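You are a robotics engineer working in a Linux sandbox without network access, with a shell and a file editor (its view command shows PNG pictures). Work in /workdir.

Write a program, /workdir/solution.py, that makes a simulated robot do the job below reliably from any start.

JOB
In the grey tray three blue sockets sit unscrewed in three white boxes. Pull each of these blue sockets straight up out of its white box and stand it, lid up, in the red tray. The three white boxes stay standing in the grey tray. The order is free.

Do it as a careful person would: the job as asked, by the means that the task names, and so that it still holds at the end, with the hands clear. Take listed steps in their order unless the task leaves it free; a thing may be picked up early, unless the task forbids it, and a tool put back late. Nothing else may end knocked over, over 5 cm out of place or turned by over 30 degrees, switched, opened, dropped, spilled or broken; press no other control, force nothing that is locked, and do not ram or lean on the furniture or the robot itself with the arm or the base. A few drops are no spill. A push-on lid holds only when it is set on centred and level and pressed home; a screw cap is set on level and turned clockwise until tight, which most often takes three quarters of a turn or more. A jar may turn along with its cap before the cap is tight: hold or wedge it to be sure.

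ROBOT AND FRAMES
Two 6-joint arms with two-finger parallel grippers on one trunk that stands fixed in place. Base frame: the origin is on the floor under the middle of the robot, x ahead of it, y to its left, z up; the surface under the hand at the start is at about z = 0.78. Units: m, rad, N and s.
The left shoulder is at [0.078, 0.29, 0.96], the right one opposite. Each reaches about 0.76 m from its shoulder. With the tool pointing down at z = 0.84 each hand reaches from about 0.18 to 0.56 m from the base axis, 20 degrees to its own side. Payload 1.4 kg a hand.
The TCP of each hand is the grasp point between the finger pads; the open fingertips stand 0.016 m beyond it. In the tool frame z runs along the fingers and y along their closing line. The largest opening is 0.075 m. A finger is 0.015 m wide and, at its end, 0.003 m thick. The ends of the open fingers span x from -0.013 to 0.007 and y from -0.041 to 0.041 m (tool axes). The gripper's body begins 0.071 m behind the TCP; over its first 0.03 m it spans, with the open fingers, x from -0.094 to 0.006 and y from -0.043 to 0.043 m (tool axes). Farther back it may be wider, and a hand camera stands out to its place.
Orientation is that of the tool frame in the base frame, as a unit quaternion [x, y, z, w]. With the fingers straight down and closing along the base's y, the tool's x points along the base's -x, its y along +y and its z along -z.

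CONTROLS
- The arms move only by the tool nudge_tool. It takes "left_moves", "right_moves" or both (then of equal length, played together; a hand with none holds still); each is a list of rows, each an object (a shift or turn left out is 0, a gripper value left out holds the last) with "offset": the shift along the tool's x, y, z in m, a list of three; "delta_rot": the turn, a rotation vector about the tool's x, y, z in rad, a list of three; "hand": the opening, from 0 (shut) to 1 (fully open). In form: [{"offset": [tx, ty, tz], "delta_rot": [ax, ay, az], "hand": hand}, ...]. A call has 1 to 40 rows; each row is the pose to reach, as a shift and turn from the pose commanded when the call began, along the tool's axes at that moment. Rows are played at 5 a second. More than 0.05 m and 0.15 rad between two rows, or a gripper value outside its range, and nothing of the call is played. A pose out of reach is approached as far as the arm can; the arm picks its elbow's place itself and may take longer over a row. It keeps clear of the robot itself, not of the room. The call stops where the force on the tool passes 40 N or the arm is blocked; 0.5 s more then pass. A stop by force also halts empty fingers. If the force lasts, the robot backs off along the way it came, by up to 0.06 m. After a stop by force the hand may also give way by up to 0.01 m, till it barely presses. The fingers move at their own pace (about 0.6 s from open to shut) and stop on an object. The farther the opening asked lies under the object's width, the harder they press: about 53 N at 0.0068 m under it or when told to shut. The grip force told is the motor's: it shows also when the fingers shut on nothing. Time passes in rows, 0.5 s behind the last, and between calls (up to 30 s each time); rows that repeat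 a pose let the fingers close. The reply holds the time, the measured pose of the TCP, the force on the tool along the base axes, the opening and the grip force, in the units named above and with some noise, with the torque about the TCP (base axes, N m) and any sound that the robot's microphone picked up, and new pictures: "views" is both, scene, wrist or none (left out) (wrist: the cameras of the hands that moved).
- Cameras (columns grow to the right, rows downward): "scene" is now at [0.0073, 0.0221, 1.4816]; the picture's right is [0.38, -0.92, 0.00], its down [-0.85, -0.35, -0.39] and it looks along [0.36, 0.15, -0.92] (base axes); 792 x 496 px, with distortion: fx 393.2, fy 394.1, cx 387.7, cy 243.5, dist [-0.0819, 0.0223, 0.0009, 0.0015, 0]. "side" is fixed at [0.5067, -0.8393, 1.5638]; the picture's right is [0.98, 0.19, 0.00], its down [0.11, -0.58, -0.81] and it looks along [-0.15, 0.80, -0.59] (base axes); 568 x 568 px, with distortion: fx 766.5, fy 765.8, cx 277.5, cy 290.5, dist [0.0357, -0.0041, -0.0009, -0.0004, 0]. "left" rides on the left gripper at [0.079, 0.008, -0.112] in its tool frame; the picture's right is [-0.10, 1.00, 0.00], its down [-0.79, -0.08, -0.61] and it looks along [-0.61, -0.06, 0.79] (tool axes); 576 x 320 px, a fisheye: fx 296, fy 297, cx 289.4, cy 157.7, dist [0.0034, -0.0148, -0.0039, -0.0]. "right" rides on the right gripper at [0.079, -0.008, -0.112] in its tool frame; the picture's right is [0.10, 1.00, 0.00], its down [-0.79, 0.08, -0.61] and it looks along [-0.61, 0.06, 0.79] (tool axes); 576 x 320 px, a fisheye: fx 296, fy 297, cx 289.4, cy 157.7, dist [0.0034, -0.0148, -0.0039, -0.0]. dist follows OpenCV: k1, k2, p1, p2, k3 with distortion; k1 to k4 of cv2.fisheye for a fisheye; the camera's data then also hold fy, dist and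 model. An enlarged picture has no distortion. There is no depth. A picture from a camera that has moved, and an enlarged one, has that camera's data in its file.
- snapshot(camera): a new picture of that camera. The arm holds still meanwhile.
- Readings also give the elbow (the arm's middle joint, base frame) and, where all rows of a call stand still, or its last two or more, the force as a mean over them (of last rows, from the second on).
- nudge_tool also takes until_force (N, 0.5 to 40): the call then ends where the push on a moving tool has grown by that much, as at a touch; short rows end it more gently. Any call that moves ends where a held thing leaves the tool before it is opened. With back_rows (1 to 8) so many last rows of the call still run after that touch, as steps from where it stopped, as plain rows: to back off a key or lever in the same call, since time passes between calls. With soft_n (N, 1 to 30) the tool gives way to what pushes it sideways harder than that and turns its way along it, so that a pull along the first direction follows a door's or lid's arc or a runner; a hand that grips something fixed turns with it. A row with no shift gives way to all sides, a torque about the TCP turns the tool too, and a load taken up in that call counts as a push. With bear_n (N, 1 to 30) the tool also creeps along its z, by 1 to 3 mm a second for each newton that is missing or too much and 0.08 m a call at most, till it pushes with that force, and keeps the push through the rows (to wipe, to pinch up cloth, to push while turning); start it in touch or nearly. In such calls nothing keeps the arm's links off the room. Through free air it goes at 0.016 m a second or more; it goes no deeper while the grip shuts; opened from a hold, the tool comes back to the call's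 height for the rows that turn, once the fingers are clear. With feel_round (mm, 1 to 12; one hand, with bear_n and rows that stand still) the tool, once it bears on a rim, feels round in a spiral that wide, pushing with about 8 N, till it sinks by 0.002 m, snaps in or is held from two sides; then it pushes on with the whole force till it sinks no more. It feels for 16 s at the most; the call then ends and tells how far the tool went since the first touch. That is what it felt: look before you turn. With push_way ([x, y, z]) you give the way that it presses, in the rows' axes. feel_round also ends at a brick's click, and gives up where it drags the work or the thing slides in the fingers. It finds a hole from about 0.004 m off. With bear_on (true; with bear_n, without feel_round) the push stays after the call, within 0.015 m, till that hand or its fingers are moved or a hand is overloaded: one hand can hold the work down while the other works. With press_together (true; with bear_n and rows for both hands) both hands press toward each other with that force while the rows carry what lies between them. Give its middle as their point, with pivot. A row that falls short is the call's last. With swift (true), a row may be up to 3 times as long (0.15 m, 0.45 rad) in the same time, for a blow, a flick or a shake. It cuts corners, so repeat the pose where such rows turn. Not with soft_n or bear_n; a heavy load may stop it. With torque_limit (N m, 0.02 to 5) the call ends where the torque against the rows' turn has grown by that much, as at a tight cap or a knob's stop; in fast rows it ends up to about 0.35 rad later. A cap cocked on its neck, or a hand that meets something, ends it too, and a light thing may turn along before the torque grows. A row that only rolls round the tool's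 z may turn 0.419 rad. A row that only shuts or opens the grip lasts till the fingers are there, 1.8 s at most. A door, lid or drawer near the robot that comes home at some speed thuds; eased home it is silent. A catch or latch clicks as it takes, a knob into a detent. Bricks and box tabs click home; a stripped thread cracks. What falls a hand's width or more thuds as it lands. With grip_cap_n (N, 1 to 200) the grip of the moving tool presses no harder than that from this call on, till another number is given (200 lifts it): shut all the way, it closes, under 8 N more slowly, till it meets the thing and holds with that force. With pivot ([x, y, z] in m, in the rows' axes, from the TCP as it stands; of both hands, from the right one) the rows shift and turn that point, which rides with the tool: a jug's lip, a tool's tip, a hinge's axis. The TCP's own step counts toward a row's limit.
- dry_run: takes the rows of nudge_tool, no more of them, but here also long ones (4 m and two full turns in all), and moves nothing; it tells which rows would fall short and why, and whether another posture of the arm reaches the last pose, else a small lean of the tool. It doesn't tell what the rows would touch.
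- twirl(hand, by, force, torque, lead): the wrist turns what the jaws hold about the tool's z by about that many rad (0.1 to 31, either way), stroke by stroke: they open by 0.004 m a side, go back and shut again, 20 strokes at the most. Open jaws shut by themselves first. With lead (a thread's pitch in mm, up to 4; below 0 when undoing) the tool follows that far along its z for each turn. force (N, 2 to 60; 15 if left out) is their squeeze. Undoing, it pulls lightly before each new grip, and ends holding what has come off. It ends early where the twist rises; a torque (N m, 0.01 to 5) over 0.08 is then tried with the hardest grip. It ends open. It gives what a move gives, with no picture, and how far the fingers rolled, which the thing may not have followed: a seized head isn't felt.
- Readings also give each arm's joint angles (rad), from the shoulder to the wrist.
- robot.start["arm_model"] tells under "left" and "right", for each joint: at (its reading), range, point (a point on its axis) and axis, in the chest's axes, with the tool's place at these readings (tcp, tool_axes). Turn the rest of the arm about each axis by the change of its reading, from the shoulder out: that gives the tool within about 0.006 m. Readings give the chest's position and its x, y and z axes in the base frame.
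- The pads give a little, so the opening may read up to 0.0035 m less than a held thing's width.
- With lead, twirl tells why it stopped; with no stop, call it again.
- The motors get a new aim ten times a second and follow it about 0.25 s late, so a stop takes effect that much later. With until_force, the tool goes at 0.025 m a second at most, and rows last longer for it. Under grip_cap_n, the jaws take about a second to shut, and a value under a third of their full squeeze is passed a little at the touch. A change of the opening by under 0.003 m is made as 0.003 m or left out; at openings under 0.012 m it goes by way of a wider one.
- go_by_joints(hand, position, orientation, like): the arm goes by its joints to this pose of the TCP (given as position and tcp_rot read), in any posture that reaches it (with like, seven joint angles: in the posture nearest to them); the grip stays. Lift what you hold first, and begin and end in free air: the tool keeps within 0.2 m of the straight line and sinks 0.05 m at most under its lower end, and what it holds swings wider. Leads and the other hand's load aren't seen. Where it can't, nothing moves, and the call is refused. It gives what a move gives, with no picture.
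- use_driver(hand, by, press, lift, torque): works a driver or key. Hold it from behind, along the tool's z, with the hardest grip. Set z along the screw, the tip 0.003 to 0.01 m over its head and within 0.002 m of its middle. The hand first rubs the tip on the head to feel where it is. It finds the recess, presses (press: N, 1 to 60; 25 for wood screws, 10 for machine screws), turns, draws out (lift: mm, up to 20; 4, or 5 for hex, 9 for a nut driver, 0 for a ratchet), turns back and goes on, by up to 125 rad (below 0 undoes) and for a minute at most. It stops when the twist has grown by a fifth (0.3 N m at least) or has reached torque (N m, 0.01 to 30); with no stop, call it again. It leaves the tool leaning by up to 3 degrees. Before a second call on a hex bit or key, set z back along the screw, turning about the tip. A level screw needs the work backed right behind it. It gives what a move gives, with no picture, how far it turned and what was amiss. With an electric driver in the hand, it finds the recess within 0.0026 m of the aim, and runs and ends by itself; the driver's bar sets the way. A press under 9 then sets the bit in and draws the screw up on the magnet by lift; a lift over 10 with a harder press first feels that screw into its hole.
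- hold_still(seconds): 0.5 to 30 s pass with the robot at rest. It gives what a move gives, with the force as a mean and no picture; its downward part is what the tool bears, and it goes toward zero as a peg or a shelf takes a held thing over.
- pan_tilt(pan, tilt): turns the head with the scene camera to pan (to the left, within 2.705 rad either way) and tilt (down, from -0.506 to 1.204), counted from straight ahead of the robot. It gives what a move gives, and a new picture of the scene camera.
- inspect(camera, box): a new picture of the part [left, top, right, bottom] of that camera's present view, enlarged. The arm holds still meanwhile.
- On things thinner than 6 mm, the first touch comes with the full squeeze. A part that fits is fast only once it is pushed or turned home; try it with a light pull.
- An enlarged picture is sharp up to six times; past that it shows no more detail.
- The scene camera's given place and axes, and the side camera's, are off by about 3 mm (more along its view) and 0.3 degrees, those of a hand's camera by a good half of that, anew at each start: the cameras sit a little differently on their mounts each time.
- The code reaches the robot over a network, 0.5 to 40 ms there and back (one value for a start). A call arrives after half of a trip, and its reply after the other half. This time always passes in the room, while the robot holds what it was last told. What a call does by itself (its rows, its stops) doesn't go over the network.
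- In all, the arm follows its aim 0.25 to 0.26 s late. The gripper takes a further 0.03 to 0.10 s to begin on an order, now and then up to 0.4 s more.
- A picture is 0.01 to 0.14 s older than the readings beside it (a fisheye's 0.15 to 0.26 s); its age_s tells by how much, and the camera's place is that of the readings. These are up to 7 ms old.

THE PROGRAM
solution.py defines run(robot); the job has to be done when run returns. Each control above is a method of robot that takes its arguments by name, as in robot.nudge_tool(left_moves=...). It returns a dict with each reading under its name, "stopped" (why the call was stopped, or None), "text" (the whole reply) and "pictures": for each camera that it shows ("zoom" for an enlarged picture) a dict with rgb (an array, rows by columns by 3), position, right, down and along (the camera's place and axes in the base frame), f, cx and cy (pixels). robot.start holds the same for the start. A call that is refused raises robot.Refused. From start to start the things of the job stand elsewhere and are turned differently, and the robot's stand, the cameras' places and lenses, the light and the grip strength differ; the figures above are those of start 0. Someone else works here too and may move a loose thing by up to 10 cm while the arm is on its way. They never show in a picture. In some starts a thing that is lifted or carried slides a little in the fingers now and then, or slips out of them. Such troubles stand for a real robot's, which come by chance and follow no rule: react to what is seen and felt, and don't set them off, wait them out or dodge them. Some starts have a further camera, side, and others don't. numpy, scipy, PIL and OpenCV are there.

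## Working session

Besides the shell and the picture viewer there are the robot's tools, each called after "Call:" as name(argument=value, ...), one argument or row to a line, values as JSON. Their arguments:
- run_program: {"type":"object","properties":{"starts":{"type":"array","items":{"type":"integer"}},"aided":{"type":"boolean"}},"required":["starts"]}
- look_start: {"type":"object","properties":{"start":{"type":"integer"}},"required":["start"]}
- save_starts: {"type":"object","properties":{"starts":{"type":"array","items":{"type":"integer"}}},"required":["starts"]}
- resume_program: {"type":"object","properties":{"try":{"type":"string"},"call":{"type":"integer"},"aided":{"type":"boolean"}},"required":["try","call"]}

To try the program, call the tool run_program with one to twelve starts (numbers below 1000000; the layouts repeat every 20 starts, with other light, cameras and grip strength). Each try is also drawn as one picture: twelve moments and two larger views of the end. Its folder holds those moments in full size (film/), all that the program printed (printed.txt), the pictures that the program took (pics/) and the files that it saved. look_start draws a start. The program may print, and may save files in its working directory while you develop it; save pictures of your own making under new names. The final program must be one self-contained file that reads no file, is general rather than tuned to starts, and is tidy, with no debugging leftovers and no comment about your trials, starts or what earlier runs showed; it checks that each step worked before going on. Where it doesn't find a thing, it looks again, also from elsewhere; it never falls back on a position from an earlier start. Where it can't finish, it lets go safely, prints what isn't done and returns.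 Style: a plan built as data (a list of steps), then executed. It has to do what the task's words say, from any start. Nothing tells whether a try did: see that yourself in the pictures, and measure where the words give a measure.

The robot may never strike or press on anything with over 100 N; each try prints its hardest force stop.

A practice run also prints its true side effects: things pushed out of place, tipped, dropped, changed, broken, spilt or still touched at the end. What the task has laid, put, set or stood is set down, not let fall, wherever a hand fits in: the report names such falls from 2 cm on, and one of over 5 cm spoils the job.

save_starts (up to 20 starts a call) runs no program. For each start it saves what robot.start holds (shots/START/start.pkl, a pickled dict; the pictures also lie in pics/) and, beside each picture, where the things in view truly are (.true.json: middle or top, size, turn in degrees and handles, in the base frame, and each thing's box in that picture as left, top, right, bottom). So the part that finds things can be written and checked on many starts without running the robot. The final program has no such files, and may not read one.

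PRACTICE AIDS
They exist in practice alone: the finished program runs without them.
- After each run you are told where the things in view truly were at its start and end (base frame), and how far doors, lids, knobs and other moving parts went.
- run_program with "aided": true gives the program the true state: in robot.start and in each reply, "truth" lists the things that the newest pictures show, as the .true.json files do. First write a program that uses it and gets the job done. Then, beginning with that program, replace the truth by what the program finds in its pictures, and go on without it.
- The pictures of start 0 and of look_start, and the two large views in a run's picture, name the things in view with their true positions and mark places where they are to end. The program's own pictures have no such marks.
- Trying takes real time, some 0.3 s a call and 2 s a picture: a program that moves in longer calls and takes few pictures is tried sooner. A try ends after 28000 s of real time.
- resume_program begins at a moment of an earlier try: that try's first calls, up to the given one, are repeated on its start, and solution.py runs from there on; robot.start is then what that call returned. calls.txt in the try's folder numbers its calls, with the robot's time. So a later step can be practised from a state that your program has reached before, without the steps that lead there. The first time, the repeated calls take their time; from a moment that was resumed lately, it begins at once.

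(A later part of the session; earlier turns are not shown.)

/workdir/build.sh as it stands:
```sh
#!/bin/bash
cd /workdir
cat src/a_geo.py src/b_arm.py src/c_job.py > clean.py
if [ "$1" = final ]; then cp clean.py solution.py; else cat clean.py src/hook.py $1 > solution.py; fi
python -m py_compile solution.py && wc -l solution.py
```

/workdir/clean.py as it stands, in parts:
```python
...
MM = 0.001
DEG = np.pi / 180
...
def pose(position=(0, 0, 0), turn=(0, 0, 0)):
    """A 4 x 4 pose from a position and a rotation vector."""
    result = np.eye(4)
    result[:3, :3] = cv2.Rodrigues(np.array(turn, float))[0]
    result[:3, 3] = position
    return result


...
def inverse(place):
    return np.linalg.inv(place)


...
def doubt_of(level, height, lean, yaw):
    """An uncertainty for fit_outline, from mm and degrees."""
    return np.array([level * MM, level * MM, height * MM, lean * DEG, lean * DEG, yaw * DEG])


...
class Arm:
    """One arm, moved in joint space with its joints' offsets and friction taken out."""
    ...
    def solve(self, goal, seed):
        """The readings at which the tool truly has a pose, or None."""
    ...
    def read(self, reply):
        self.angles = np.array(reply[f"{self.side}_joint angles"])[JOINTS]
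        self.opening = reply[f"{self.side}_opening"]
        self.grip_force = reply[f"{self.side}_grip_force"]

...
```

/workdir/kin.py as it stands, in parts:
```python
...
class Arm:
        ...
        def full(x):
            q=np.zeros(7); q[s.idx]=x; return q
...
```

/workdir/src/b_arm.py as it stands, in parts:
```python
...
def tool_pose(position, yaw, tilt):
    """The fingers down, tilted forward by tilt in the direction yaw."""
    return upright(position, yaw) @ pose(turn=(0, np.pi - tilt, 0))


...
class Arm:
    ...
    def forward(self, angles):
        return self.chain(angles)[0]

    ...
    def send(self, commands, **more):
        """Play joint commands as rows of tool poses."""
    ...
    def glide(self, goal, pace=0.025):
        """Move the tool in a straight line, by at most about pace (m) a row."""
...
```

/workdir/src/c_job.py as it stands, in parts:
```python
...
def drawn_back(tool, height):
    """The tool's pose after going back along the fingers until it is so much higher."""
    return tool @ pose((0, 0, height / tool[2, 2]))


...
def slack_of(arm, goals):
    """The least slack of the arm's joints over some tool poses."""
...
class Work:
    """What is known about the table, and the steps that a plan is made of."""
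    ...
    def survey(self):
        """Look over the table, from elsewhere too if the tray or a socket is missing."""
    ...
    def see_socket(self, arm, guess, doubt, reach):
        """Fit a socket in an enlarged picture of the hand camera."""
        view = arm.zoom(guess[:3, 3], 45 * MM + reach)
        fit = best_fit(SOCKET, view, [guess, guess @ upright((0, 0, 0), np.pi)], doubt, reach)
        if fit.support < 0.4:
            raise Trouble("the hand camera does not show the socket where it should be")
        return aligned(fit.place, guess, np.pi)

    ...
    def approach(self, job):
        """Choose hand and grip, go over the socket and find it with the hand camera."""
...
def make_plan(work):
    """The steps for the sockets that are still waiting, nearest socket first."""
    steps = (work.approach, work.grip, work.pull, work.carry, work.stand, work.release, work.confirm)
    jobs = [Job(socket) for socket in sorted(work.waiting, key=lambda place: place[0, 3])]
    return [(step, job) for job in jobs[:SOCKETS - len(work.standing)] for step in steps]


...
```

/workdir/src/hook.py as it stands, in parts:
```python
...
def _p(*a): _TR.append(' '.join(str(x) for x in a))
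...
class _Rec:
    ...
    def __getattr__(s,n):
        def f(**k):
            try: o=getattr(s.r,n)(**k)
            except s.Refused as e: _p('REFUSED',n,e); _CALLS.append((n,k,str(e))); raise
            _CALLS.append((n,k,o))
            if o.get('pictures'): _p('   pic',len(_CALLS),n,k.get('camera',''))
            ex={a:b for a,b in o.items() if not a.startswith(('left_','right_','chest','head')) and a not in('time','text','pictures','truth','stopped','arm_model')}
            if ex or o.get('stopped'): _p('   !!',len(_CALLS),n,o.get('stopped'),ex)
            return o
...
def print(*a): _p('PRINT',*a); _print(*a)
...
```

```bash
cd /workdir && cat runs/008_start0/trace.txt | grep -v '^   pic' | cut -c1-170
```

```text
   !! 1 nudge_tool None {"left joints allow a turn about the tool's z of": [2.094, -2.269]}
  glide l [0.5, -0.2, -2.0, -0.3, 0.1, -0.1] rows 11
   !! 2 inspect None {'2.53 times; it has an f, cx and cy of its own': ''}
  calibrate left True [  79.1    9.2 -112. ]
   !! 3 nudge_tool None {"right joints allow a turn about the tool's z of": [2.269, -2.094]}
  glide r [0.8, 0.6, 0.9, 0.2, -0.5, -0.1] rows 15
   !! 4 inspect None {'2.56 times; it has an f, cx and cy of its own': ''}
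  calibrate right True [  77.6   -7.9 -113.7]
   !! 6 inspect None {'3.35 times; it has an f, cx and cy of its own': ''}
   !! 7 inspect None {'3.14 times; it has an f, cx and cy of its own': ''}
survey tray [(348.4), (66.0), (92.6)] waiting [[(492.1), (42.7), (0.4)], [(569.4), (116.4), (-0.0)], [(569.7), (-38.5), (-0.0)]] standing []
APPROACH call 7 
   !! 8 nudge_tool None {"left joints allow a turn about the tool's z of": [2.618, -1.396]}
  glide l [0.9, 0.9, 0.8, -0.1, 0.0, -0.1] rows 22
   !! 9 snapshot None {'taken': ''}
   !! 10 inspect None {'3.36 times; it has an f, cx and cy of its own': ''}
  see_socket [(1.13), (0.96)] [-0.0, 0.3, 0.6, -1.6, -1.4, -0.3] tip [-12.5   7.1  45.7]
  anchor [-1.8, -8.4, 4.3, -2.0, -2.2, 4.9] -> [-3.2, 1.3, -0.1, -0.0, -0.1, 0.1] [-13.  46. -70.  60. -12. -97.]
GRIP call 10 ('left', 'tilt', 16, 'yaw', 180)
   !! 11 nudge_tool None {"left joints allow a turn about the tool's z of": [2.793, -1.396]}
  glide l [-0.1, -1.3, 3.7, 0.0, -0.4, 0.2] rows 5
   !! 12 nudge_tool None {"left joints allow a turn about the tool's z of": [2.793, -1.396]}
  trim x 1 [-0.4, 0.7, -2.6, 0.1, -0.1, 0.0]
   !! 13 nudge_tool None {"left joints allow a turn about the tool's z of": [2.793, -1.396]}
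  glide l [-0.7, -1.1, 1.0, 0.1, 0.0, -0.1] rows 7
   !! 14 inspect None {'2.67 times; it has an f, cx and cy of its own': ''}
  see_socket [(1.09), (0.93)] [2.1, 1.9, -0.4, -0.1, -0.2, 0.2] tip [-4.4 -0.8  7.4]
   !! 15 nudge_tool None {"left joints allow a turn about the tool's z of": [2.793, -1.396]}
   !! 16 nudge_tool None {"left joints allow a turn about the tool's z of": [2.793, -1.396]}
   !! 17 nudge_tool None {"left joints allow a turn about the tool's z of": [2.793, -1.396]}
   !! 18 nudge_tool None {"left joints allow a turn about the tool's z of": [2.793, -1.396]}
  trim x 4 [-0.6, 0.5, -0.3, 0.2, 0.2, 0.1]
   !! 19 nudge_tool None {"left joints allow a turn about the tool's z of": [2.793, -1.396]}
  fingers 0 0.043 53.1 fr [[-1.0, -1.0, -1.0, -1.0, -2.0, -1.0], [4.0, 16.0, 6.0, 4.0, 8.0, 7.0]]
PULL call 19 
   !! 20 nudge_tool None {"left joints allow a turn about the tool's z of": [2.793, -1.396]}
  glide l [1.4, -0.8, 1.9, -0.1, -0.2, 0.0] rows 12
   !! 21 inspect None {'2.64 times; it has an f, cx and cy of its own': ''}
  see_socket [(0.91), (0.76)] [-0.1, -0.4, 0.5, 0.1, -0.1, 0.1] tip [-2.2 -0.2  4.8]
CARRY call 21 
   !! 22 nudge_tool None {"left joints allow a turn about the tool's z of": [2.967, -1.222]}
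  glide l [-1.2, -1.5, -2.1, -0.3, -0.1, 0.0] rows 13
   !! 23 snapshot None {'taken': ''}
  see_tray 0.53 [1.1, -5.8, 5.1, -0.2, -0.4, 0.2]
  anchor [1.1, -5.8, 5.1, -0.2, -0.4, 0.2] -> [-2.8, 0.7, 0.6, -0.1, -0.1, 0.0] [ -20.   31.  -32.   40.  -15. -106.]
   !! 24 inspect None {'2.63 times; it has an f, cx and cy of its own': ''}
  see_socket [(0.9), (0.74)] [-0.1, -0.0, 0.1, -0.0, 0.1, 0.0] tip [-2.1 -0.2  4.7]
STAND call 24 [(-48.6), (-23.5), (-89.9)]
   !! 25 nudge_tool None {"left joints allow a turn about the tool's z of": [2.967, -1.047]}
  glide l [-0.6, -1.7, 2.6, -0.2, -0.1, -0.2] rows 9
   !! 26 nudge_tool None {"left joints allow a turn about the tool's z of": [2.967, -1.047]}
  glide l [1.9, 2.0, 1.8, 0.4, -0.2, 0.3] rows 8
   !! 27 nudge_tool None {"left joints allow a turn about the tool's z of": [2.967, -1.047]}
  trim x 1 [-0.5, -0.7, -0.8, 0.2, -0.1, -0.2]
   !! 28 snapshot None {'taken': ''}
  see_tray 0.42 [0.6, 2.6, -1.7, -0.1, -0.1, 0.2]
   !! 29 inspect None {'2.63 times; it has an f, cx and cy of its own': ''}
  see_socket [(0.92), (0.77)] [0.0, 0.0, 0.0, 0.1, -0.0, 0.0] tip [-2.2 -0.2  4.7]
   !! 30 nudge_tool None {"left joints allow a turn about the tool's z of": [2.967, -1.047]}
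  glide l [0.6, -0.2, 0.2, -0.2, -0.3, 0.1] rows 7
   !! 31 nudge_tool None {"left joints allow a turn about the tool's z of": [2.967, -1.047]}
  glide l [-0.5, 1.0, 0.9, 0.2, 0.2, -0.0] rows 6
   !! 32 nudge_tool None {"left joints allow a turn about the tool's z of": [2.967, -1.047]}
  trim x 1 [0.1, 0.7, -1.2, 0.1, 0.2, 0.0]
RELEASE call 32 
   !! 33 nudge_tool None {"left joints allow a turn about the tool's z of": [2.967, -1.047]}
  fingers 0.054 0.054 0.1 fr [[4.0, -3.0, -4.0, -2.0, -1.0, 3.0], [3.0, 13.0, 9.0, 5.0, 8.0, 7.0]]
   !! 34 nudge_tool None {"left joints allow a turn about the tool's z of": [2.967, -1.047]}
  glide l [-0.6, 1.1, -6.8, 0.5, 0.6, 0.1] rows 11
   !! 35 nudge_tool None {"left joints allow a turn about the tool's z of": [2.967, -1.047]}
  fingers 0.075 0.075 0.0 fr [[4.0, 4.0, -2.0, -4.0, -1.0, 3.0], [3.0, 10.0, 8.0, 4.0, 8.0, 7.0]]
CONFIRM call 35 
   !! 36 nudge_tool None {"left joints allow a turn about the tool's z of": [2.094, -2.269]}
  glide l [-1.5, -2.6, -6.6, -0.0, 1.3, -0.1] rows 18
   !! 38 inspect None {'3.35 times; it has an f, cx and cy of its own': ''}
   !! 39 inspect None {'3.18 times; it has an f, cx and cy of its own': ''}
survey tray [(348.4), (66.0), (92.6)] waiting [[(569.6), (-38.5), (0.0)], [(569.3), (116.3), (-0.1)]] standing [[(-49.3), (-24.1), (90.1)]]
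APPROACH call 39 
   !! 40 nudge_tool None {"left joints allow a turn about the tool's z of": [2.618, -1.571]}
  glide l [-0.0, 1.9, -2.7, -0.1, 0.5, -0.4] rows 22
   !! 41 snapshot None {'taken': ''}
   !! 42 inspect None {'3.43 times; it has an f, cx and cy of its own': ''}
  see_socket [(1.19), (1.01)] [-0.2, 0.2, 0.6, 0.2, -1.0, 0.2] tip [-15.3 -10.5  56.6]
  anchor [-5.2, 9.0, -3.9, 0.2, 0.2, 0.4] -> [-6.8, 3.0, -0.6, 0.0, -0.0, 0.1] [-10.  27. -37.  46. -15. -99.]
GRIP call 42 ('left', 'tilt', 22, 'yaw', 180)
   !! 43 nudge_tool None {"left joints allow a turn about the tool's z of": [2.618, -1.571]}
  glide l [1.5, 3.5, -0.5, 0.4, -0.2, 0.2] rows 6
   !! 44 nudge_tool None {"left joints allow a turn about the tool's z of": [2.618, -1.571]}
  trim x 1 [0.3, 0.4, -1.0, 0.2, -0.1, 0.1]
   !! 45 nudge_tool None {"left joints allow a turn about the tool's z of": [2.443, -1.571]}
  glide l [0.5, -0.8, -0.9, 0.0, -0.2, 0.0] rows 7
   !! 46 inspect None {'2.67 times; it has an f, cx and cy of its own': ''}
  see_socket [(1.1), (0.94)] [1.4, 2.3, -0.3, -0.0, -0.2, 0.2] tip [-4.2 -1.6  9.3]
   !! 47 nudge_tool None {"left joints allow a turn about the tool's z of": [2.443, -1.571]}
   !! 48 nudge_tool None {"left joints allow a turn about the tool's z of": [2.443, -1.571]}
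   !! 49 nudge_tool None {"left joints allow a turn about the tool's z of": [2.443, -1.571]}
   !! 50 nudge_tool None {"left joints allow a turn about the tool's z of": [2.443, -1.571]}
   !! 51 nudge_tool None {"left joints allow a turn about the tool's z of": [2.443, -1.571]}
   !! 52 nudge_tool None {"left joints allow a turn about the tool's z of": [2.443, -1.571]}
   !! 53 nudge_tool None {"left joints allow a turn about the tool's z of": [2.443, -1.571]}
   !! 54 nudge_tool None {"left joints allow a turn about the tool's z of": [2.443, -1.571]}
  trim x 8 [1.8, 0.5, 1.2, -0.3, -0.3, 0.1]
   !! 55 nudge_tool None {"left joints allow a turn about the tool's z of": [2.443, -1.571]}
  fingers 0 0.046 52.4 fr [[7.0, 19.0, 14.0, -15.0, -0.0, 4.0], [3.0, 10.0, 4.0, 3.0, 4.0, 4.0]]
PULL call 55 
   !! 56 nudge_tool None {"left joints allow a turn about the tool's z of": [2.443, -1.571]}
  glide l [-0.0, 0.0, 2.1, -0.1, -0.3, -0.1] rows 12
   !! 57 inspect None {'2.66 times; it has an f, cx and cy of its own': ''}
  see_socket [(0.9), (0.75)] [-0.1, 1.0, 0.9, -1.1, -0.8, -0.5] tip [-4.1 -1.5  2.9]
CARRY call 57 
   !! 58 nudge_tool None {"left joints allow a turn about the tool's z of": [3.142, -1.047]}
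  glide l [1.3, -4.1, 2.7, -0.6, -0.0, -0.1] rows 18
   !! 59 nudge_tool None {"left joints allow a turn about the tool's z of": [3.142, -1.047]}
  trim x 1 [1.6, -1.7, 2.6, -0.3, 0.0, 0.1]
   !! 60 snapshot None {'taken': ''}
  see_tray 0.39 [-5.4, -3.7, 3.2, -0.9, -0.8, -0.4]
  anchor [-5.4, -3.7, 3.2, -0.9, -0.8, -0.4] -> [-3.6, 1.2, 0.9, -0.4, -0.3, -0.4] [ -23.   37.  -41.   50.  -17. -112.]
   !! 61 inspect None {'2.66 times; it has an f, cx and cy of its own': ''}
  see_socket [(0.74), (0.58)] [0.0, 0.1, 0.0, 0.1, -0.2, -0.2] tip [-4.1 -1.6  2.9]
STAND call 61 [(48.4), (-23.0), (-90.6)]
   !! 62 nudge_tool None {"left joints allow a turn about the tool's z of": [2.967, -1.396]}
  glide l [-1.5, 0.7, 0.6, -0.0, -0.1, -0.1] rows 8
   !! 63 nudge_tool None {"left joints allow a turn about the tool's z of": [2.967, -1.396]}
  glide l [0.4, 0.5, -0.8, 0.1, 0.2, -0.0] rows 8
   !! 64 snapshot None {'taken': ''}
  see_tray 0.34 [1.2, 3.5, -2.0, 0.0, 0.2, 0.6]
   !! 65 inspect None {'2.66 times; it has an f, cx and cy of its own': ''}
  see_socket [(0.88), (0.73)] [-0.4, -0.0, 0.3, -0.2, 0.2, -0.1] tip [-3.7 -1.5  2.6]
   !! 66 nudge_tool None {"left joints allow a turn about the tool's z of": [2.967, -1.222]}
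  glide l [-0.3, -0.7, 0.4, 0.2, 0.2, -0.0] rows 8
   !! 67 nudge_tool None {"left joints allow a turn about the tool's z of": [2.967, -1.222]}
  trim x 1 [0.2, 0.2, 0.4, 0.1, 0.2, 0.1]
   !! 68 nudge_tool None {"left joints allow a turn about the tool's z of": [2.967, -1.222]}
  glide l [0.9, -1.0, -0.5, -0.1, -0.3, -0.1] rows 6
   !! 69 nudge_tool None {"left joints allow a turn about the tool's z of": [2.967, -1.222]}
  trim x 1 [0.5, 0.6, -0.9, 0.3, -0.3, 0.1]
RELEASE call 69 
   !! 70 nudge_tool None {"left joints allow a turn about the tool's z of": [2.967, -1.222]}
  fingers 0.054 0.0539 0.1 fr [[10.0, 21.0, 2.0, -12.0, -3.0, 7.0], [2.0, 13.0, 7.0, 4.0, 4.0, 4.0]]
   !! 71 nudge_tool None {"left joints allow a turn about the tool's z of": [2.967, -1.222]}
  glide l [-3.1, 2.4, -0.5, 0.6, 0.7, 0.0] rows 11
   !! 72 nudge_tool None {"left joints allow a turn about the tool's z of": [2.967, -1.222]}
  fingers 0.075 0.0749 0.0 fr [[10.0, 20.0, 3.0, -4.0, -3.0, 7.0], [2.0, 13.0, 6.0, 8.0, 4.0, 4.0]]
CONFIRM call 72 
   !! 73 nudge_tool None {"left joints allow a turn about the tool's z of": [2.094, -2.269]}
  glide l [-1.0, 1.0, -2.9, 0.9, -0.0, -0.5] rows 14
   !! 75 inspect None {'3.33 times; it has an f, cx and cy of its own': ''}
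   !! 76 inspect None {'3.18 times; it has an f, cx and cy of its own': ''}
survey tray [(348.4), (66.0), (92.7)] waiting [[(569.6), (-38.5), (0.1)]] standing [[(49.2), (-22.0), (-93.2)], [(-49.4), (-23.9), (-90.0)]]
APPROACH call 76 
   !! 77 nudge_tool None {"right joints allow a turn about the tool's z of": [1.571, -2.618]}
  glide r [0.3, -0.1, -2.5, -0.1, 0.2, 0.3] rows 24
   !! 78 snapshot None {'taken': ''}
   !! 79 inspect None {'3.44 times; it has an f, cx and cy of its own': ''}
  see_socket [(1.15), (0.99)] [-1.0, 0.4, 1.2, -0.7, -0.2, 0.3] tip [-23.1  -3.8  50.8]
  anchor [-4.9, 5.9, 1.7, 2.0, 0.4, 0.6] -> [-1.1, -0.8, -0.0, 0.0, -0.0, 0.1] [  1.  22. -31.  21.  34.  -5.]
GRIP call 79 ('right', 'tilt', 30, 'yaw', 180)
   !! 80 nudge_tool None {"right joints allow a turn about the tool's z of": [1.571, -2.618]}
  glide r [-0.4, -0.4, 1.1, -0.3, -0.1, -0.4] rows 6
   !! 81 nudge_tool None {"right joints allow a turn about the tool's z of": [1.571, -2.618]}
  glide r [-0.5, -1.4, -1.3, -0.2, 0.3, -0.0] rows 7
   !! 82 nudge_tool None {"right joints allow a turn about the tool's z of": [1.571, -2.618]}
  trim x 1 [0.5, -0.7, -0.7, 0.2, 0.2, -0.1]
   !! 83 inspect None {'2.63 times; it has an f, cx and cy of its own': ''}
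  see_socket [(1.01), (0.91)] [0.6, -1.9, -0.4, 0.0, 0.1, -0.2] tip [-2.4  2.5  9.1]
   !! 84 nudge_tool None {"right joints allow a turn about the tool's z of": [1.571, -2.618]}
   !! 85 nudge_tool None {"right joints allow a turn about the tool's z of": [1.571, -2.618]}
   !! 86 nudge_tool None {"right joints allow a turn about the tool's z of": [1.571, -2.618]}
   !! 87 nudge_tool None {"right joints allow a turn about the tool's z of": [1.571, -2.618]}
   !! 88 nudge_tool None {"right joints allow a turn about the tool's z of": [1.571, -2.618]}
   !! 89 nudge_tool None {"right joints allow a turn about the tool's z of": [1.571, -2.618]}
   !! 90 nudge_tool None {"right joints allow a turn about the tool's z of": [1.571, -2.618]}
   !! 91 nudge_tool None {"right joints allow a turn about the tool's z of": [1.571, -2.618]}
  trim x 8 [1.5, 0.5, 1.1, -0.0, -0.2, -0.2]
   !! 92 nudge_tool None {"right joints allow a turn about the tool's z of": [1.571, -2.618]}
  fingers 0 0.0463 53.7 fr [[-0.0, 3.0, -5.0, 3.0, 3.0, -1.0], [4.0, 14.0, 6.0, 3.0, 3.0, 3.0]]
PRINT Starting over: the fingers did not close on the lid.
   !! 93 nudge_tool None {"right joints allow a turn about the tool's z of": [1.571, -2.618]}
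  fingers 0.075 0.075 0.1 fr [[-0.0, 3.0, -5.0, 3.0, 3.0, -1.0], [4.0, 14.0, 6.0, 3.0, 3.0, 3.0]]
   !! 94 nudge_tool None {"right joints allow a turn about the tool's z of": [1.571, -2.618]}
  glide r [-0.6, -0.7, 2.8, -0.0, -0.4, -0.2] rows 11
   !! 95 nudge_tool None {"right joints allow a turn about the tool's z of": [2.269, -2.094]}
  glide r [-0.1, 2.3, -1.6, 0.6, 0.6, -0.1] rows 20
   !! 97 inspect None {'3.33 times; it has an f, cx and cy of its own': ''}
   !! 98 inspect None {'3.19 times; it has an f, cx and cy of its own': ''}
survey tray [(348.4), (66.0), (92.7)] waiting [[(571.3), (-38.6), (0.1)]] standing [[(49.2), (-21.9), (-93.2)], [(-49.4), (-23.9), (90.0)]]
APPROACH call 98 
   !! 99 nudge_tool None {"right joints allow a turn about the tool's z of": [1.571, -2.618]}
  glide r [2.6, -0.9, 7.8, 0.2, -1.1, -0.3] rows 24
   !! 100 snapshot None {'taken': ''}
   !! 101 inspect None {'3.52 times; it has an f, cx and cy of its own': ''}
  see_socket [(1.1), (0.94)] [-1.2, 0.4, 1.4, -1.0, -0.0, 0.1] tip [-29.4   1.8  42. ]
  anchor [-0.8, -0.6, 0.2, 0.1, -0.0, 0.3] -> [-0.9, -0.7, 0.0, 0.0, -0.0, 0.1] [  2.  24. -35.  23.  37.  -2.]
GRIP call 101 ('right', 'tilt', 30, 'yaw', 180)
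   !! 102 nudge_tool None {"right joints allow a turn about the tool's z of": [1.571, -2.618]}
  glide r [2.4, -0.0, 0.2, -0.0, -0.4, 0.3] rows 5
   !! 103 nudge_tool None {"right joints allow a turn about the tool's z of": [1.571, -2.618]}
  glide r [0.0, -0.9, -0.2, 0.1, 0.2, -0.1] rows 7
   !! 104 inspect None {'2.62 times; it has an f, cx and cy of its own': ''}
  see_socket [(1.01), (0.9)] [0.7, -3.1, -1.1, -0.1, 0.2, -0.3] tip [-2.   3.9  9.3]
   !! 105 nudge_tool None {"right joints allow a turn about the tool's z of": [1.571, -2.618]}
   !! 106 nudge_tool None {"right joints allow a turn about the tool's z of": [1.571, -2.618]}
   !! 107 nudge_tool None {"right joints allow a turn about the tool's z of": [1.571, -2.618]}
   !! 108 nudge_tool None {"right joints allow a turn about the tool's z of": [1.571, -2.618]}
   !! 109 nudge_tool None {"right joints allow a turn about the tool's z of": [1.571, -2.618]}
   !! 110 nudge_tool None {"right joints allow a turn about the tool's z of": [1.571, -2.618]}
  trim x 6 [0.4, -0.2, 0.4, -0.1, 0.2, -0.1]
   !! 111 nudge_tool None {"right joints allow a turn about the tool's z of": [1.571, -2.618]}
  fingers 0 0.043 52.7 fr [[0.0, -4.0, -10.0, 1.0, 4.0, -1.0], [4.0, 14.0, 5.0, 4.0, 3.0, 5.0]]
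PULL call 111 
   !! 112 nudge_tool None {"right joints allow a turn about the tool's z of": [1.571, -2.618]}
  glide r [-0.4, -0.4, 0.4, 0.0, -0.2, -0.0] rows 12
   !! 113 inspect None {'2.61 times; it has an f, cx and cy of its own': ''}
  see_socket [(0.71), (0.64)] [-0.9, 0.2, -0.1, -0.0, -0.4, 0.1] tip [-0.8  0.   4.8]
CARRY call 113 
   !! 114 nudge_tool None {"right joints allow a turn about the tool's z of": [1.745, -2.269]}
  glide r [-1.3, -0.7, -5.0, -0.3, 0.0, -0.1] rows 20
   !! 115 nudge_tool None {"right joints allow a turn about the tool's z of": [1.745, -2.269]}
   !! 116 nudge_tool None {"right joints allow a turn about the tool's z of": [1.745, -2.269]}
  trim x 2 [0.9, 1.6, 1.3, -0.0, -0.1, 0.1]
   !! 117 snapshot None {'taken': ''}
  see_tray 0.3 [0.8, 5.0, 3.0, -0.0, -0.4, -0.3]
  anchor [0.8, 5.0, 3.0, -0.0, -0.4, -0.3] -> [-1.6, 0.0, 0.6, 0.0, -0.1, -0.2] [-3.  9. -4.  9. 30. -7.]
   !! 118 inspect None {'2.58 times; it has an f, cx and cy of its own': ''}
  see_socket [(0.64), (0.61)] [-0.4, -0.5, 0.4, -0.2, 0.2, -0.1] tip [-0.2  0.2  4.3]
STAND call 118 [(-1.4), (16.0), (-52.9)]
   !! 119 nudge_tool None {"right joints allow a turn about the tool's z of": [1.745, -2.269]}
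  glide r [0.3, 0.2, -2.1, -0.3, 0.2, 0.2] rows 4
   !! 120 nudge_tool None {"right joints allow a turn about the tool's z of": [1.745, -2.269]}
  glide r [-0.5, 1.1, 0.0, 0.1, -0.0, 0.0] rows 9
   !! 121 snapshot None {'taken': ''}
  see_tray 0.4 [0.1, -1.9, -1.3, -0.0, 0.2, -0.2]
   !! 122 inspect None {'2.57 times; it has an f, cx and cy of its own': ''}
  see_socket [(0.57), (0.55)] [0.3, -0.2, 1.7, 1.8, -3.8, -1.1] tip [-0.1  0.4  2.7]
   !! 123 nudge_tool None {"right joints allow a turn about the tool's z of": [1.745, -2.269]}
  glide r [-0.4, -0.5, 0.2, -0.3, 0.3, -0.0] rows 7
   !! 124 nudge_tool None {"right joints allow a turn about the tool's z of": [1.745, -2.269]}
  glide r [0.3, -0.9, -1.7, -0.1, 0.2, 0.1] rows 6
   !! 125 nudge_tool None {"right joints allow a turn about the tool's z of": [1.745, -2.269]}
  trim x 1 [-0.0, -0.3, -1.4, -0.1, 0.1, 0.2]
RELEASE call 125 
   !! 126 nudge_tool None {"right joints allow a turn about the tool's z of": [1.745, -2.269]}
  fingers 0.054 0.054 0.0 fr [[1.0, -0.0, -3.0, -7.0, 7.0, 1.0], [5.0, 15.0, 7.0, 6.0, 4.0, 5.0]]
   !! 127 nudge_tool None {"right joints allow a turn about the tool's z of": [1.745, -2.269]}
  glide r [-1.2, 0.7, 5.3, 0.5, -0.5, 0.1] rows 11
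   !! 128 nudge_tool None {"right joints allow a turn about the tool's z of": [1.745, -2.269]}
  fingers 0.075 0.075 0.2 fr [[1.0, -9.0, 1.0, -8.0, 7.0, 1.0], [5.0, 20.0, 6.0, 5.0, 4.0, 5.0]]
CONFIRM call 128 
   !! 129 nudge_tool None {"right joints allow a turn about the tool's z of": [2.269, -1.92]}
  glide r [-3.6, 2.6, 0.5, -0.2, -0.2, -0.4] rows 21
   !! 131 inspect None {'3.33 times; it has an f, cx and cy of its own': ''}
survey tray [(348.4), (66.0), (92.7)] waiting [] standing [[(-0.1), (17.2), (-52.1)], [(-49.3), (-24.0), (-90.1)], [(49.3), (-22.0), (-93.2)]]
PRINT 3 of 3 sockets stand in the red tray.
calls 131 cpu 30 time [204.9]
```

View /workdir/runs/008_start0/film.png

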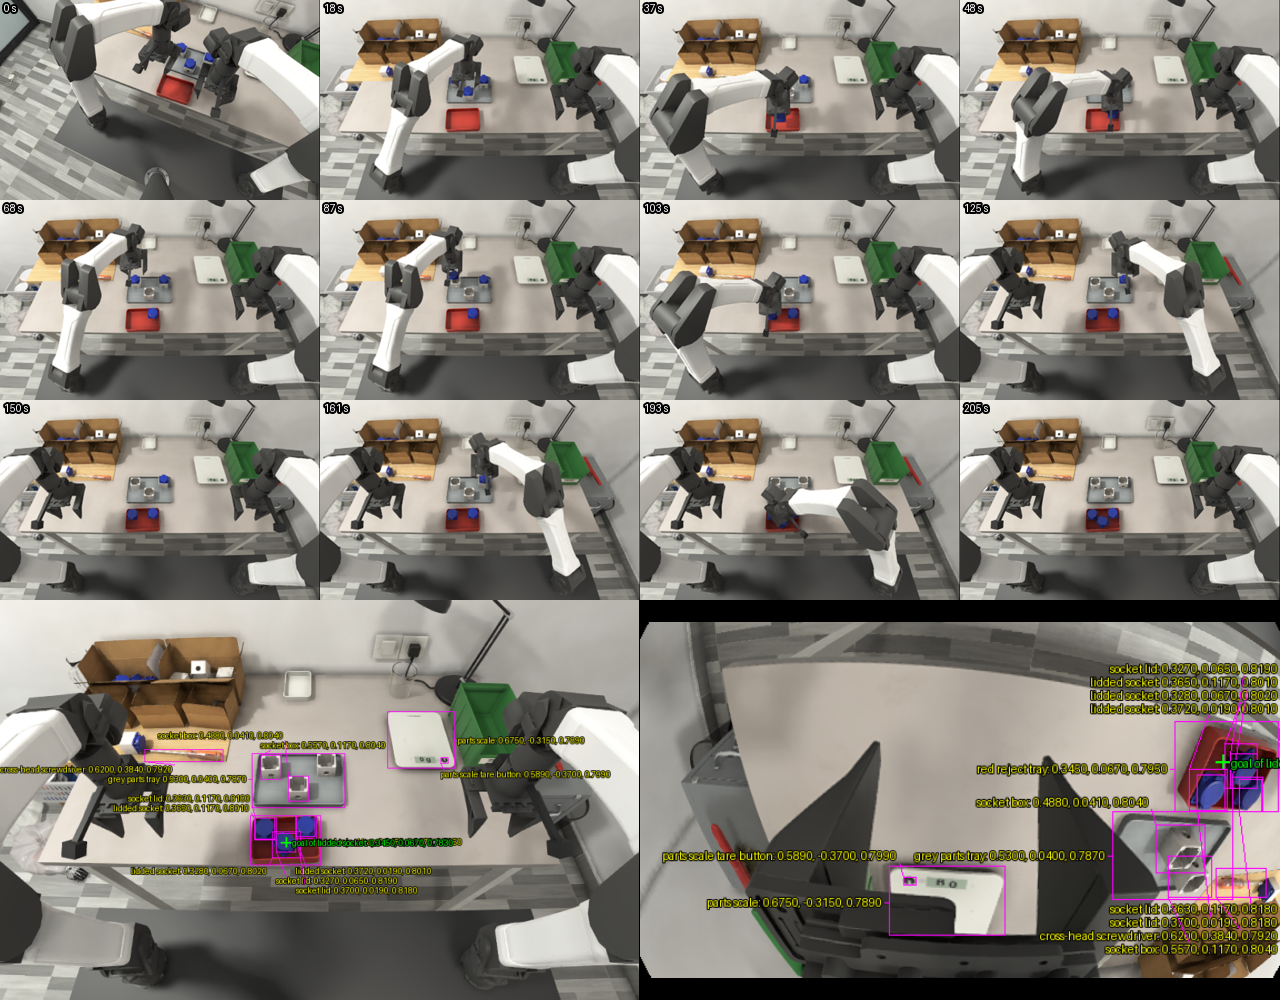

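```bash
cd /workdir && sed -i "s/if not a.startswith(('left_','right_','chest','head')) and a not in('time','text','pictures','truth','stopped','arm_model')}/if not a.startswith(('left_','right_','chest','head')) and a not in('time','text','pictures','truth','stopped','arm_model','taken') and 'joints allow' not in a and 'times; it' not in a}/; s/            if o.get('pictures'): _p('   pic',len(_CALLS),n,k.get('camera',''))/            pass/" src/hook.py && cat > an6.py <<'E'
import pickle,sys
from clean import *
st,C=pickle.load(open(f'runs/{sys.argv[1]}/log.pkl','rb'))
class Rb: pass
r=Rb(); r.start=st; A={s:Arm(r,s) for s in('left','right')}
cmd={s:A[s].place for s in A}; qc={s:A[s].angles for s in A}
lo,hi=int(sys.argv[2]),int(sys.argv[3])
for i,(n,k,o) in enumerate(C,1):
    if n!='nudge_tool': continue
    s='left' if 'left_moves' in k else 'right'; a=A[s]; row=k[s+'_moves'][-1]
    cmd[s]=cmd[s]@pose(row['offset'],row['delta_rot']); q0=a.angles; a.read(o); q=a.solve(cmd[s],a.angles)
    if lo<=i<=hi: print(i,s[0],'dcmd',((q-qc[s])*1000).round(0).astype(int),'dq',((a.angles-q0)*1000).round(0).astype(int),'cmd-q',((q-a.angles)*1000).round(0).astype(int))
    qc[s]=q
E
python an6.py 008_start0 40 56; python an6.py 008_start0 77 92
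```

```text
40 l dcmd [ 512  966 -948 -342  148  490] dq [ 509  948 -946 -345  148  485] cmd-q [  3  13 -11   7   3   4]
43 l dcmd [ -26   22   94 -102  -24  -27] dq [-19  24  78 -93 -17 -19] cmd-q [-4 12  6 -2 -4 -4]
44 l dcmd [ -4 -10  -7   4  14  -2] dq [-5  0 -2  2  3 -5] cmd-q [-3  2  1  0  7 -2]
45 l dcmd [ -5  61 -29 -33   1  -5] dq [ -7  51 -26 -23   0  -5] cmd-q [ -1  11  -3 -10   8  -2]
47 l dcmd [ -4 -10  28 -22   2   3] dq [ -2   1   0 -14   4   0] cmd-q [ -3   0  26 -18   6   1]
48 l dcmd [ 4  1 10 -4  3  0] dq [  0   0  35 -22   0   0] cmd-q [0 1 1 0 8 1]
49 l dcmd [  0   0 -24  16   1   0] dq [  0  -1 -26  19   0   0] cmd-q [ 0  2  3 -3  9  1]
50 l dcmd [  0  -1  18 -14   1   0] dq [ 0  1 11 -9  0  0] cmd-q [ 0  0 10 -7 10  1]
51 l dcmd [  0   1 -13   9   1   0] dq [ 2  0 -6 -2  9  0] cmd-q [-2  1  3  3  2  1]
52 l dcmd [ -4   0  11   2 -16   0] dq [ -3   0   9   9 -13   0] cmd-q [-3  1  5 -3 -2  1]
53 l dcmd [  3   0 -11  -9  11   0] dq [  1   0  -5 -12   6   0] cmd-q [-1  1 -1  0  4  1]
54 l dcmd [ 1  0  5  6 -2  0] dq [ 2  0  2 10  0  0] cmd-q [-2  1  2 -4  1  1]
55 l dcmd [0 0 0 0 0 0] dq [-2  0 -4  2 -2  0] cmd-q [ 0  1  6 -6  3  1]
56 l dcmd [  -2   -2 -131  136   -2    0] dq [   0   -3 -126  134    0    1] cmd-q [-1  2  0 -3  1  1]
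77 r dcmd [ 669  927 -918 -476  265  612] dq [ 660  920 -915 -476  258  604] cmd-q [  3  16 -14   6   4   2]
80 r dcmd [-26  52   5 -86 -58 -25] dq [-19  53   9 -77 -54 -21] cmd-q [ -4  15 -18  -4   1  -2]
81 r dcmd [ -9  67 -60  -5   9  -5] dq [ -7  64 -59 -11   5  -3] cmd-q [ -6  18 -19   2   4  -4]
82 r dcmd [  5 -15  30  -1   5   0] dq [ 1  0  1  4  4 -2] cmd-q [-2  3  9 -3  6 -2]
84 r dcmd [-10   0  16 -17 -11   5] dq [ -7   0  21 -17  -2   2] cmd-q [-5  3  4 -3 -4  1]
85 r dcmd [  4   0 -27   5  -4  -6] dq [  2  -2 -21  -2  -3  -4] cmd-q [-3  5 -2  3 -4  0]
86 r dcmd [ 2 -2 30 -2 13  7] dq [ 0  2 23  0  3  6] cmd-q [-1  1  5  1  6  1]
87 r dcmd [  0   2 -22   7   0  -7] dq [ 0  0 -4  5  2 -2] cmd-q [ -1   3 -13   4   4  -4]
88 r dcmd [  0   0  -1 -11  -3   3] dq [  0   0  -7 -16  -2   0] cmd-q [-1  3 -7  9  3 -1]
89 r dcmd [ 0  0 18 12  3  0] dq [ 2  0 16 14  2 -2] cmd-q [-3  3 -5  7  4  1]
90 r dcmd [ -6   0 -19  -2 -13   1] dq [ -5   0 -16   4 -11   2] cmd-q [-4  3 -8  0  2  0]
91 r dcmd [ 4  0 13 -3  1 -6] dq [ 1  0  6  0  2 -2] cmd-q [-1  3 -1 -2  1 -4]
92 r dcmd [0 0 0 0 0 0] dq [ 0 -2  1 -5  2 -2] cmd-q [-1  5 -2  3 -1 -2]
```

```bash
cd /workdir && cat fr.py | head -40; ls runs/004*; grep -c . runs/004*/printed.txt
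```

```text
import pickle,numpy as np,cv2
from kin import *
img=np.full((2*420,6*300,3),255,np.uint8)
for row,run in enumerate(['004_start0','004_start1']):
    data,st=pickle.load(open(f'runs/{run}/fr.pkl','rb')); A=Arm(st,'left')
    qc=[];qm=[];W=[]
    for p,R,w,r in data:
        m=np.array(r['left_joint angles']); q,e=A.ik(p,R,m); qc.append(q); qm.append(m); W.append(w)
    qc,qm=np.array(qc),np.array(qm)
    for col,j in enumerate(A.idx):
        ox,oy=col*300+150,row*420+210
        cv2.line(img,(ox-140,oy),(ox+140,oy),(180,180,180)); cv2.line(img,(ox,oy-200),(ox,oy+200),(180,180,180))
        for k in(-20,-10,10,20): cv2.line(img,(ox-140,oy+k*8),(ox+140,oy+k*8),(230,230,230))
        for i in range(1,len(qc)):
            if i==70: continue
            x=(qc[i,j]-qm[i-1,j])*1000; y=(qc[i,j]-qm[i,j])*1000
            cv2.circle(img,(int(ox+np.clip(x*2.5,-145,145)),int(oy-y*8)),3,(0,0,255) if i<70 else (255,0,0),-1 if W[i] else 1)
cv2.imwrite('pics/a.png',img)
runs/004_start0:
calls.txt
film
film.png
fr.pkl
pics
printed.txt
solution.py

runs/004_start1:
calls.txt
film
film.png
fr.pkl
pics
printed.txt
solution.py
runs/004_start0/printed.txt:143
runs/004_start1/printed.txt:143
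```

```bash
cd /workdir && cat > src/x1.py <<'E'
import time
def _run(robot):
    work=Work(robot); work.survey(); job=make_plan(work)[0][1]; work.approach(job); a=job.arm
    a.glide(drawn_back(job.socket@job.grip,0.035))
    D=[]
    def rec(tag,look=False):
        d=None
        if look:
            s=work.see_socket(a,job.socket,doubt_of(10,10,5,10),6*MM); q=a.solve(job.socket@inverse(s)@a.place,a.angles); d=q-a.angles
        D.append((tag,a.command.copy(),a.angles.copy(),d))
    base=a.angles+0; a.send([base]*2); rec('base',True)
    for j in range(6):
        amp=[0.016,0.036,0.036,0.027,0.024,0.024][j]
        seq=np.r_[np.arange(1,9),np.arange(7,-9,-1),np.arange(-7,1)]/8*amp
        for i,v in enumerate(seq):
            c=base.copy(); c[j]+=v; a.send([c]); rec(j,j in(0,4,5) and i%4==3 or i in(7,23))
    for pause in(0,4):
        for i,v in enumerate(np.r_[np.arange(1,7),np.arange(5,-7,-1),np.arange(-5,1)]/6):
            time.sleep(pause); a.send([base+v*np.array([0.016,-0.03,0.03,0.027,0.024,0.024])]); rec(10+pause)
    pickle.dump(D,open('D.pkl','wb'))
    for p,yaw,tilt in[((0.25,0.0,0.83),0,44),((0.22,0.0,0.83),0,44),((0.25,0.0,0.83),30,44),((0.25,-0.15,0.83),0,44),((0.2,0.0,0.83),-40,30),((0.7,0.0,0.83),0,10)]:
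        row=inverse(a.forward(a.command))@tool_pose(p,yaw*DEG,tilt*DEG)
        r=robot.dry_run(**{a.side+'_moves':[dict(offset=row[:3,3].tolist(),delta_rot=Rotation.from_matrix(row[:3,:3]).as_rotvec().tolist())]})
        _p('DRY',p,yaw,tilt,round(slack_of(a,[tool_pose(p,yaw*DEG,tilt*DEG)]),2),r['text'][:300],list(r)[:8])
E
./build.sh src/x1.py
```

```text
1025 solution.py
```

Call:
run_program(
  starts=[0,1],
  aided=true,
)

```text
start 0: the program ran to its end; ended at 302 s after 289 calls; force stops 0; side effects: none; picture: runs/009_start0/film.png
truly, at the start (base frame, m): lidded socket middle [0.489, 0.044, 0.819], turned -90.0 degrees; red reject tray top [0.345, 0.067, 0.783], turned 93.0 degrees; lidded socket middle [0.566, -0.037, 0.819], turned -90.0 degrees; lidded socket middle [0.566, 0.117, 0.819], turned -90.0 degrees; red reject tray middle [0.345, 0.067, 0.795], turned 93.0 degrees; socket lid middle [0.487, 0.044, 0.836], turned to -0.0 degrees (shut 0.0, open 115.0); socket box middle [0.488, 0.04, 0.804], turned -90.0 degrees; socket lid middle [0.564, 0.117, 0.836], turned to -0.0 degrees (shut 0.0, open 115.0); socket box middle [0.565, 0.115, 0.804], turned -90.0 degrees; grey parts tray middle [0.53, 0.04, 0.787], turned -90.0 degrees; socket lid middle [0.564, -0.037, 0.836], turned to -0.0 degrees (shut 0.0, open 115.0); socket box middle [0.565, -0.035, 0.804], turned -90.0 degrees; cross-head screwdriver middle [0.62, 0.384, 0.792], turned -96.0 degrees
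truly, at the end (base frame, m): lidded socket middle [0.489, 0.044, 0.819], turned -90.0 degrees; red reject tray top [0.345, 0.067, 0.783], turned 93.0 degrees; lidded socket middle [0.566, -0.037, 0.819], turned -90.0 degrees; lidded socket middle [0.566, 0.117, 0.819], turned -90.0 degrees; socket lid middle [0.487, 0.044, 0.836], turned to -0.0 degrees (shut 0.0, open 115.0); socket box middle [0.488, 0.04, 0.804], turned -90.0 degrees; grey parts tray middle [0.53, 0.04, 0.787], turned -90.0 degrees; socket lid middle [0.564, 0.117, 0.836], turned to -0.0 degrees (shut 0.0, open 115.0); socket lid middle [0.564, -0.037, 0.836], turned to -0.0 degrees (shut 0.0, open 115.0); socket box middle [0.565, 0.115, 0.804], turned -90.0 degrees; socket box middle [0.565, -0.035, 0.804], turned -90.0 degrees; red reject tray middle [0.345, 0.067, 0.795], turned 93.0 degrees; cross-head screwdriver middle [0.62, 0.384, 0.792], turned -96.0 degrees; gasket carton right flap middle [0.765, 0.251, 0.855], turned to 0.0 degrees (shut -90.0, open 0.0); parts scale tare button middle [0.589, -0.37, 0.799], slid to -0.0 (shut 0.0, open 0.002); gasket carton front flap middle [0.728, 0.323, 0.858], turned to 8.0 degrees (shut -90.0, open 8.0)
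truly, parts that move: socket lid turns from 0 (shut) to 115 (open) degrees: -0 at the start, -0 to -0 on the way, -0 at the end; socket lid turns from 0 (shut) to 115 (open) degrees: -0 at the start, -0 to -0 on the way, -0 at the end; socket lid turns from 0 (shut) to 115 (open) degrees: -0 at the start, -0 to -0 on the way, -0 at the end; parts scale tare button slides from 0 (shut) to 2 (open) mm: -0 at the start, -0 to -0 on the way, -0 at the end; gasket carton right flap turns from -90 (shut) to 0 (open) degrees: 0 at the start, 0 to 0 on the way, 0 at the end; gasket carton front flap turns from -90 (shut) to 8 (open) degrees: 8 at the start, 8 to 8 on the way, 8 at the end

start 1: the program ran to its end; ended at 294 s after 289 calls; force stops 0; side effects: none; picture: runs/009_start1/film.png
truly, at the start (base frame, m): lidded socket middle [0.489, 0.094, 0.819], turned -90.0 degrees; red reject tray top [0.355, 0.173, 0.783], turned 100.0 degrees; lidded socket middle [0.566, 0.013, 0.819], turned -90.0 degrees; lidded socket middle [0.566, 0.167, 0.819], turned -90.0 degrees; red reject tray middle [0.355, 0.173, 0.795], turned 100.0 degrees; socket lid middle [0.487, 0.094, 0.836], turned to -0.0 degrees (shut 0.0, open 115.0); socket box middle [0.488, 0.09, 0.804], turned -90.0 degrees; socket lid middle [0.564, 0.167, 0.836], turned to -0.0 degrees (shut 0.0, open 115.0); socket lid middle [0.564, 0.013, 0.836], turned to -0.0 degrees (shut 0.0, open 115.0); socket box middle [0.565, 0.165, 0.804], turned -90.0 degrees; grey parts tray middle [0.53, 0.09, 0.787], turned -90.0 degrees; socket box middle [0.565, 0.015, 0.804], turned -90.0 degrees; cross-head screwdriver middle [0.62, 0.434, 0.792], turned -96.0 degrees
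truly, at the end (base frame, m): lidded socket middle [0.489, 0.094, 0.819], turned -90.0 degrees; red reject tray top [0.355, 0.173, 0.783], turned 100.0 degrees; lidded socket middle [0.566, 0.013, 0.819], turned -90.0 degrees; lidded socket middle [0.566, 0.167, 0.819], turned -90.0 degrees; socket lid middle [0.487, 0.094, 0.836], turned to -0.0 degrees (shut 0.0, open 115.0); socket box middle [0.488, 0.09, 0.804], turned -90.0 degrees; grey parts tray middle [0.53, 0.09, 0.787], turned -90.0 degrees; socket lid middle [0.564, 0.167, 0.836], turned to -0.0 degrees (shut 0.0, open 115.0); socket lid middle [0.564, 0.013, 0.836], turned to -0.0 degrees (shut 0.0, open 115.0); socket box middle [0.565, 0.165, 0.804], turned -90.0 degrees; socket box middle [0.565, 0.015, 0.804], turned -90.0 degrees; red reject tray middle [0.355, 0.173, 0.795], turned 100.0 degrees; cross-head screwdriver middle [0.62, 0.434, 0.792], turned -96.0 degrees; gasket carton right flap middle [0.765, 0.301, 0.855], turned to 0.0 degrees (shut -90.0, open 0.0); parts scale tare button middle [0.589, -0.32, 0.799], slid to -0.0 (shut 0.0, open 0.002); gasket carton front flap middle [0.728, 0.373, 0.858], turned to 8.0 degrees (shut -90.0, open 8.0)
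truly, parts that move: socket lid turns from 0 (shut) to 115 (open) degrees: -0 at the start, -0 to -0 on the way, -0 at the end; socket lid turns from 0 (shut) to 115 (open) degrees: -0 at the start, -0 to -0 on the way, -0 at the end; socket lid turns from 0 (shut) to 115 (open) degrees: -0 at the start, -0 to -0 on the way, -0 at the end; parts scale tare button slides from 0 (shut) to 2 (open) mm: -0 at the start, -0 to -0 on the way, -0 at the end; gasket carton right flap turns from -90 (shut) to 0 (open) degrees: 0 at the start, 0 to 0 on the way, 0 at the end; gasket carton front flap turns from -90 (shut) to 8 (open) degrees: 8 at the start, 8 to 8 on the way, 8 at the end
```

```bash
cd /workdir && grep DRY runs/009_start0/trace.txt | cut -c1-420; cat > an7.py <<'E'
import pickle,numpy as np,cv2
img=np.full((4*280,6*280,3),255,np.uint8)
for r,run in enumerate(['009_start0','009_start1']):
    D=pickle.load(open(f'runs/{run}/D.pkl','rb')); base=D[0][1]
    for j in range(6):
        for rr,tags in enumerate([[(j,(0,0,255))],[(10,(255,0,0)),(14,(0,150,0))]]):
            ox,oy=j*280+140,(2*r+rr)*280+140
            cv2.line(img,(ox-130,oy+130),(ox+130,oy-130),(200,200,200))
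            for k in range(-30,31,10): cv2.line(img,(ox-135,int(oy+k*3.5)),(ox+135,int(oy+k*3.5)),(235,235,235))
            for t,col in tags:
                P=np.array([[(c[j]-base[j])*3500+ox,oy-(q[j]-base[j])*3500] for tag,c,q,d in D if tag==t]).astype(np.int32)
                cv2.polylines(img,[P],False,col,1,cv2.LINE_AA)
                for p in P: cv2.circle(img,tuple(int(v) for v in p),2,col,-1)
        print(run,j,[(int(round((q[j]-base[j])*1000)),round(float(d[j]*1000),1)) for tag,c,q,d in D if tag==j and d is not None])
cv2.imwrite('d/m1.png',img)
E
python an7.py
```

```text
DRY (0.25, 0.0, 0.83) 0 44 0.8 left hand would fall short: row 1 (row 1: the arm would meet the robot's body; short by 0.034 m and 0.07 rad; no clear posture reaches the last pose from here; it does with the tool turned by [-0.14, 0.192, -0.122] rad about the base axes) ['stopped', 'text', 'left hand would fall short', 'truth', 'pictures']
DRY (0.22, 0.0, 0.83) 0 44 0.73 left hand would fall short: row 1 (row 1: the arm would meet the robot's body; short by 0.04 m and 0.07 rad; no clear posture reaches the last pose from here; it does with the tool turned by [-0.14, 0.192, -0.122] rad about the base axes) ['stopped', 'text', 'left hand would fall short', 'truth', 'pictures']
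DRY (0.25, 0.0, 0.83) 30 44 0.13 left hand would fall short: row 1 (row 1: the arm would meet the robot's body; short by 0.034 m and 0.087 rad; no clear posture reaches the last pose from here; it does with the tool turned by [-0.209, 0.087, -0.122] rad about the base axes) ['stopped', 'text', 'left hand would fall short', 'truth', 'pictures']
DRY (0.25, -0.15, 0.83) 0 44 0.71 left hand would fall short: row 1 (row 1: the arm would meet the robot's body; short by 0.045 m and 0.07 rad; no clear posture reaches the last pose from here; it does with the tool turned by [-0.14, 0.192, -0.122] rad about the base axes) ['stopped', 'text', 'left hand would fall short', 'truth', 'pictures']
DRY (0.2, 0.0, 0.83) -40 30 0.65 left hand would fall short: row 1 (row 1: the arm would meet the robot's body; short by 0.015 m and 0.035 rad; no clear posture reaches the last pose from here; it does with the tool turned by [0.0, 0.489, -0.192] rad about the base axes) ['stopped', 'text', 'left hand would fall short', 'truth', 'pictures']
DRY (0.7, 0.0, 0.83) 0 10 -1.0 left hand would fall short: row 1 (row 1: the arm can't take that pose from this posture; short by 0.182 m and 0.14 rad; no clear posture reaches the last pose from here) ['stopped', 'text', 'left hand would fall short', 'truth', 'pictures']
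009_start0 0 [(5, 1.1), (12, 0.8), (11, 2.0), (5, 5.8), (-3, 5.0), (-12, 6.4), (-8, 2.5), (-3, -1.1)]
009_start0 1 [(22, -4.3), (-23, -1.8)]
009_start0 2 [(31, 9.5), (-31, 5.4)]
009_start0 3 [(19, -4.4), (-23, -0.6)]
009_start0 4 [(5, -1.4), (12, -1.2), (12, -0.8), (7, 0.5), (-9, 0.9), (-14, 0.2), (-14, 0.1), (-9, -1.9)]
009_start0 5 [(3, -0.4), (15, -0.3), (15, -0.3), (8, 0.2), (-4, 0.1), (-13, -0.0), (-13, 0.1), (-6, -1.4)]
009_start1 0 [(3, -0.3), (10, -0.5), (8, 1.5), (3, 3.8), (-7, 4.4), (-11, 4.3), (-9, 1.8), (-5, -1.1)]
009_start1 1 [(21, -4.4), (-21, -3.0)]
009_start1 2 [(38, 11.9), (-30, 22.8)]
009_start1 3 [(19, -8.1), (-28, -5.7)]
009_start1 4 [(4, -2.0), (19, -2.2), (12, 0.9), (2, 3.9), (-2, 0.2), (-19, 0.1), (-14, 0.3), (-7, -3.5)]
009_start1 5 [(4, 0.7), (16, 0.6), (16, 0.7), (7, 1.1), (-1, 0.5), (-19, 0.4), (-14, 0.6), (-5, -0.2)]
```

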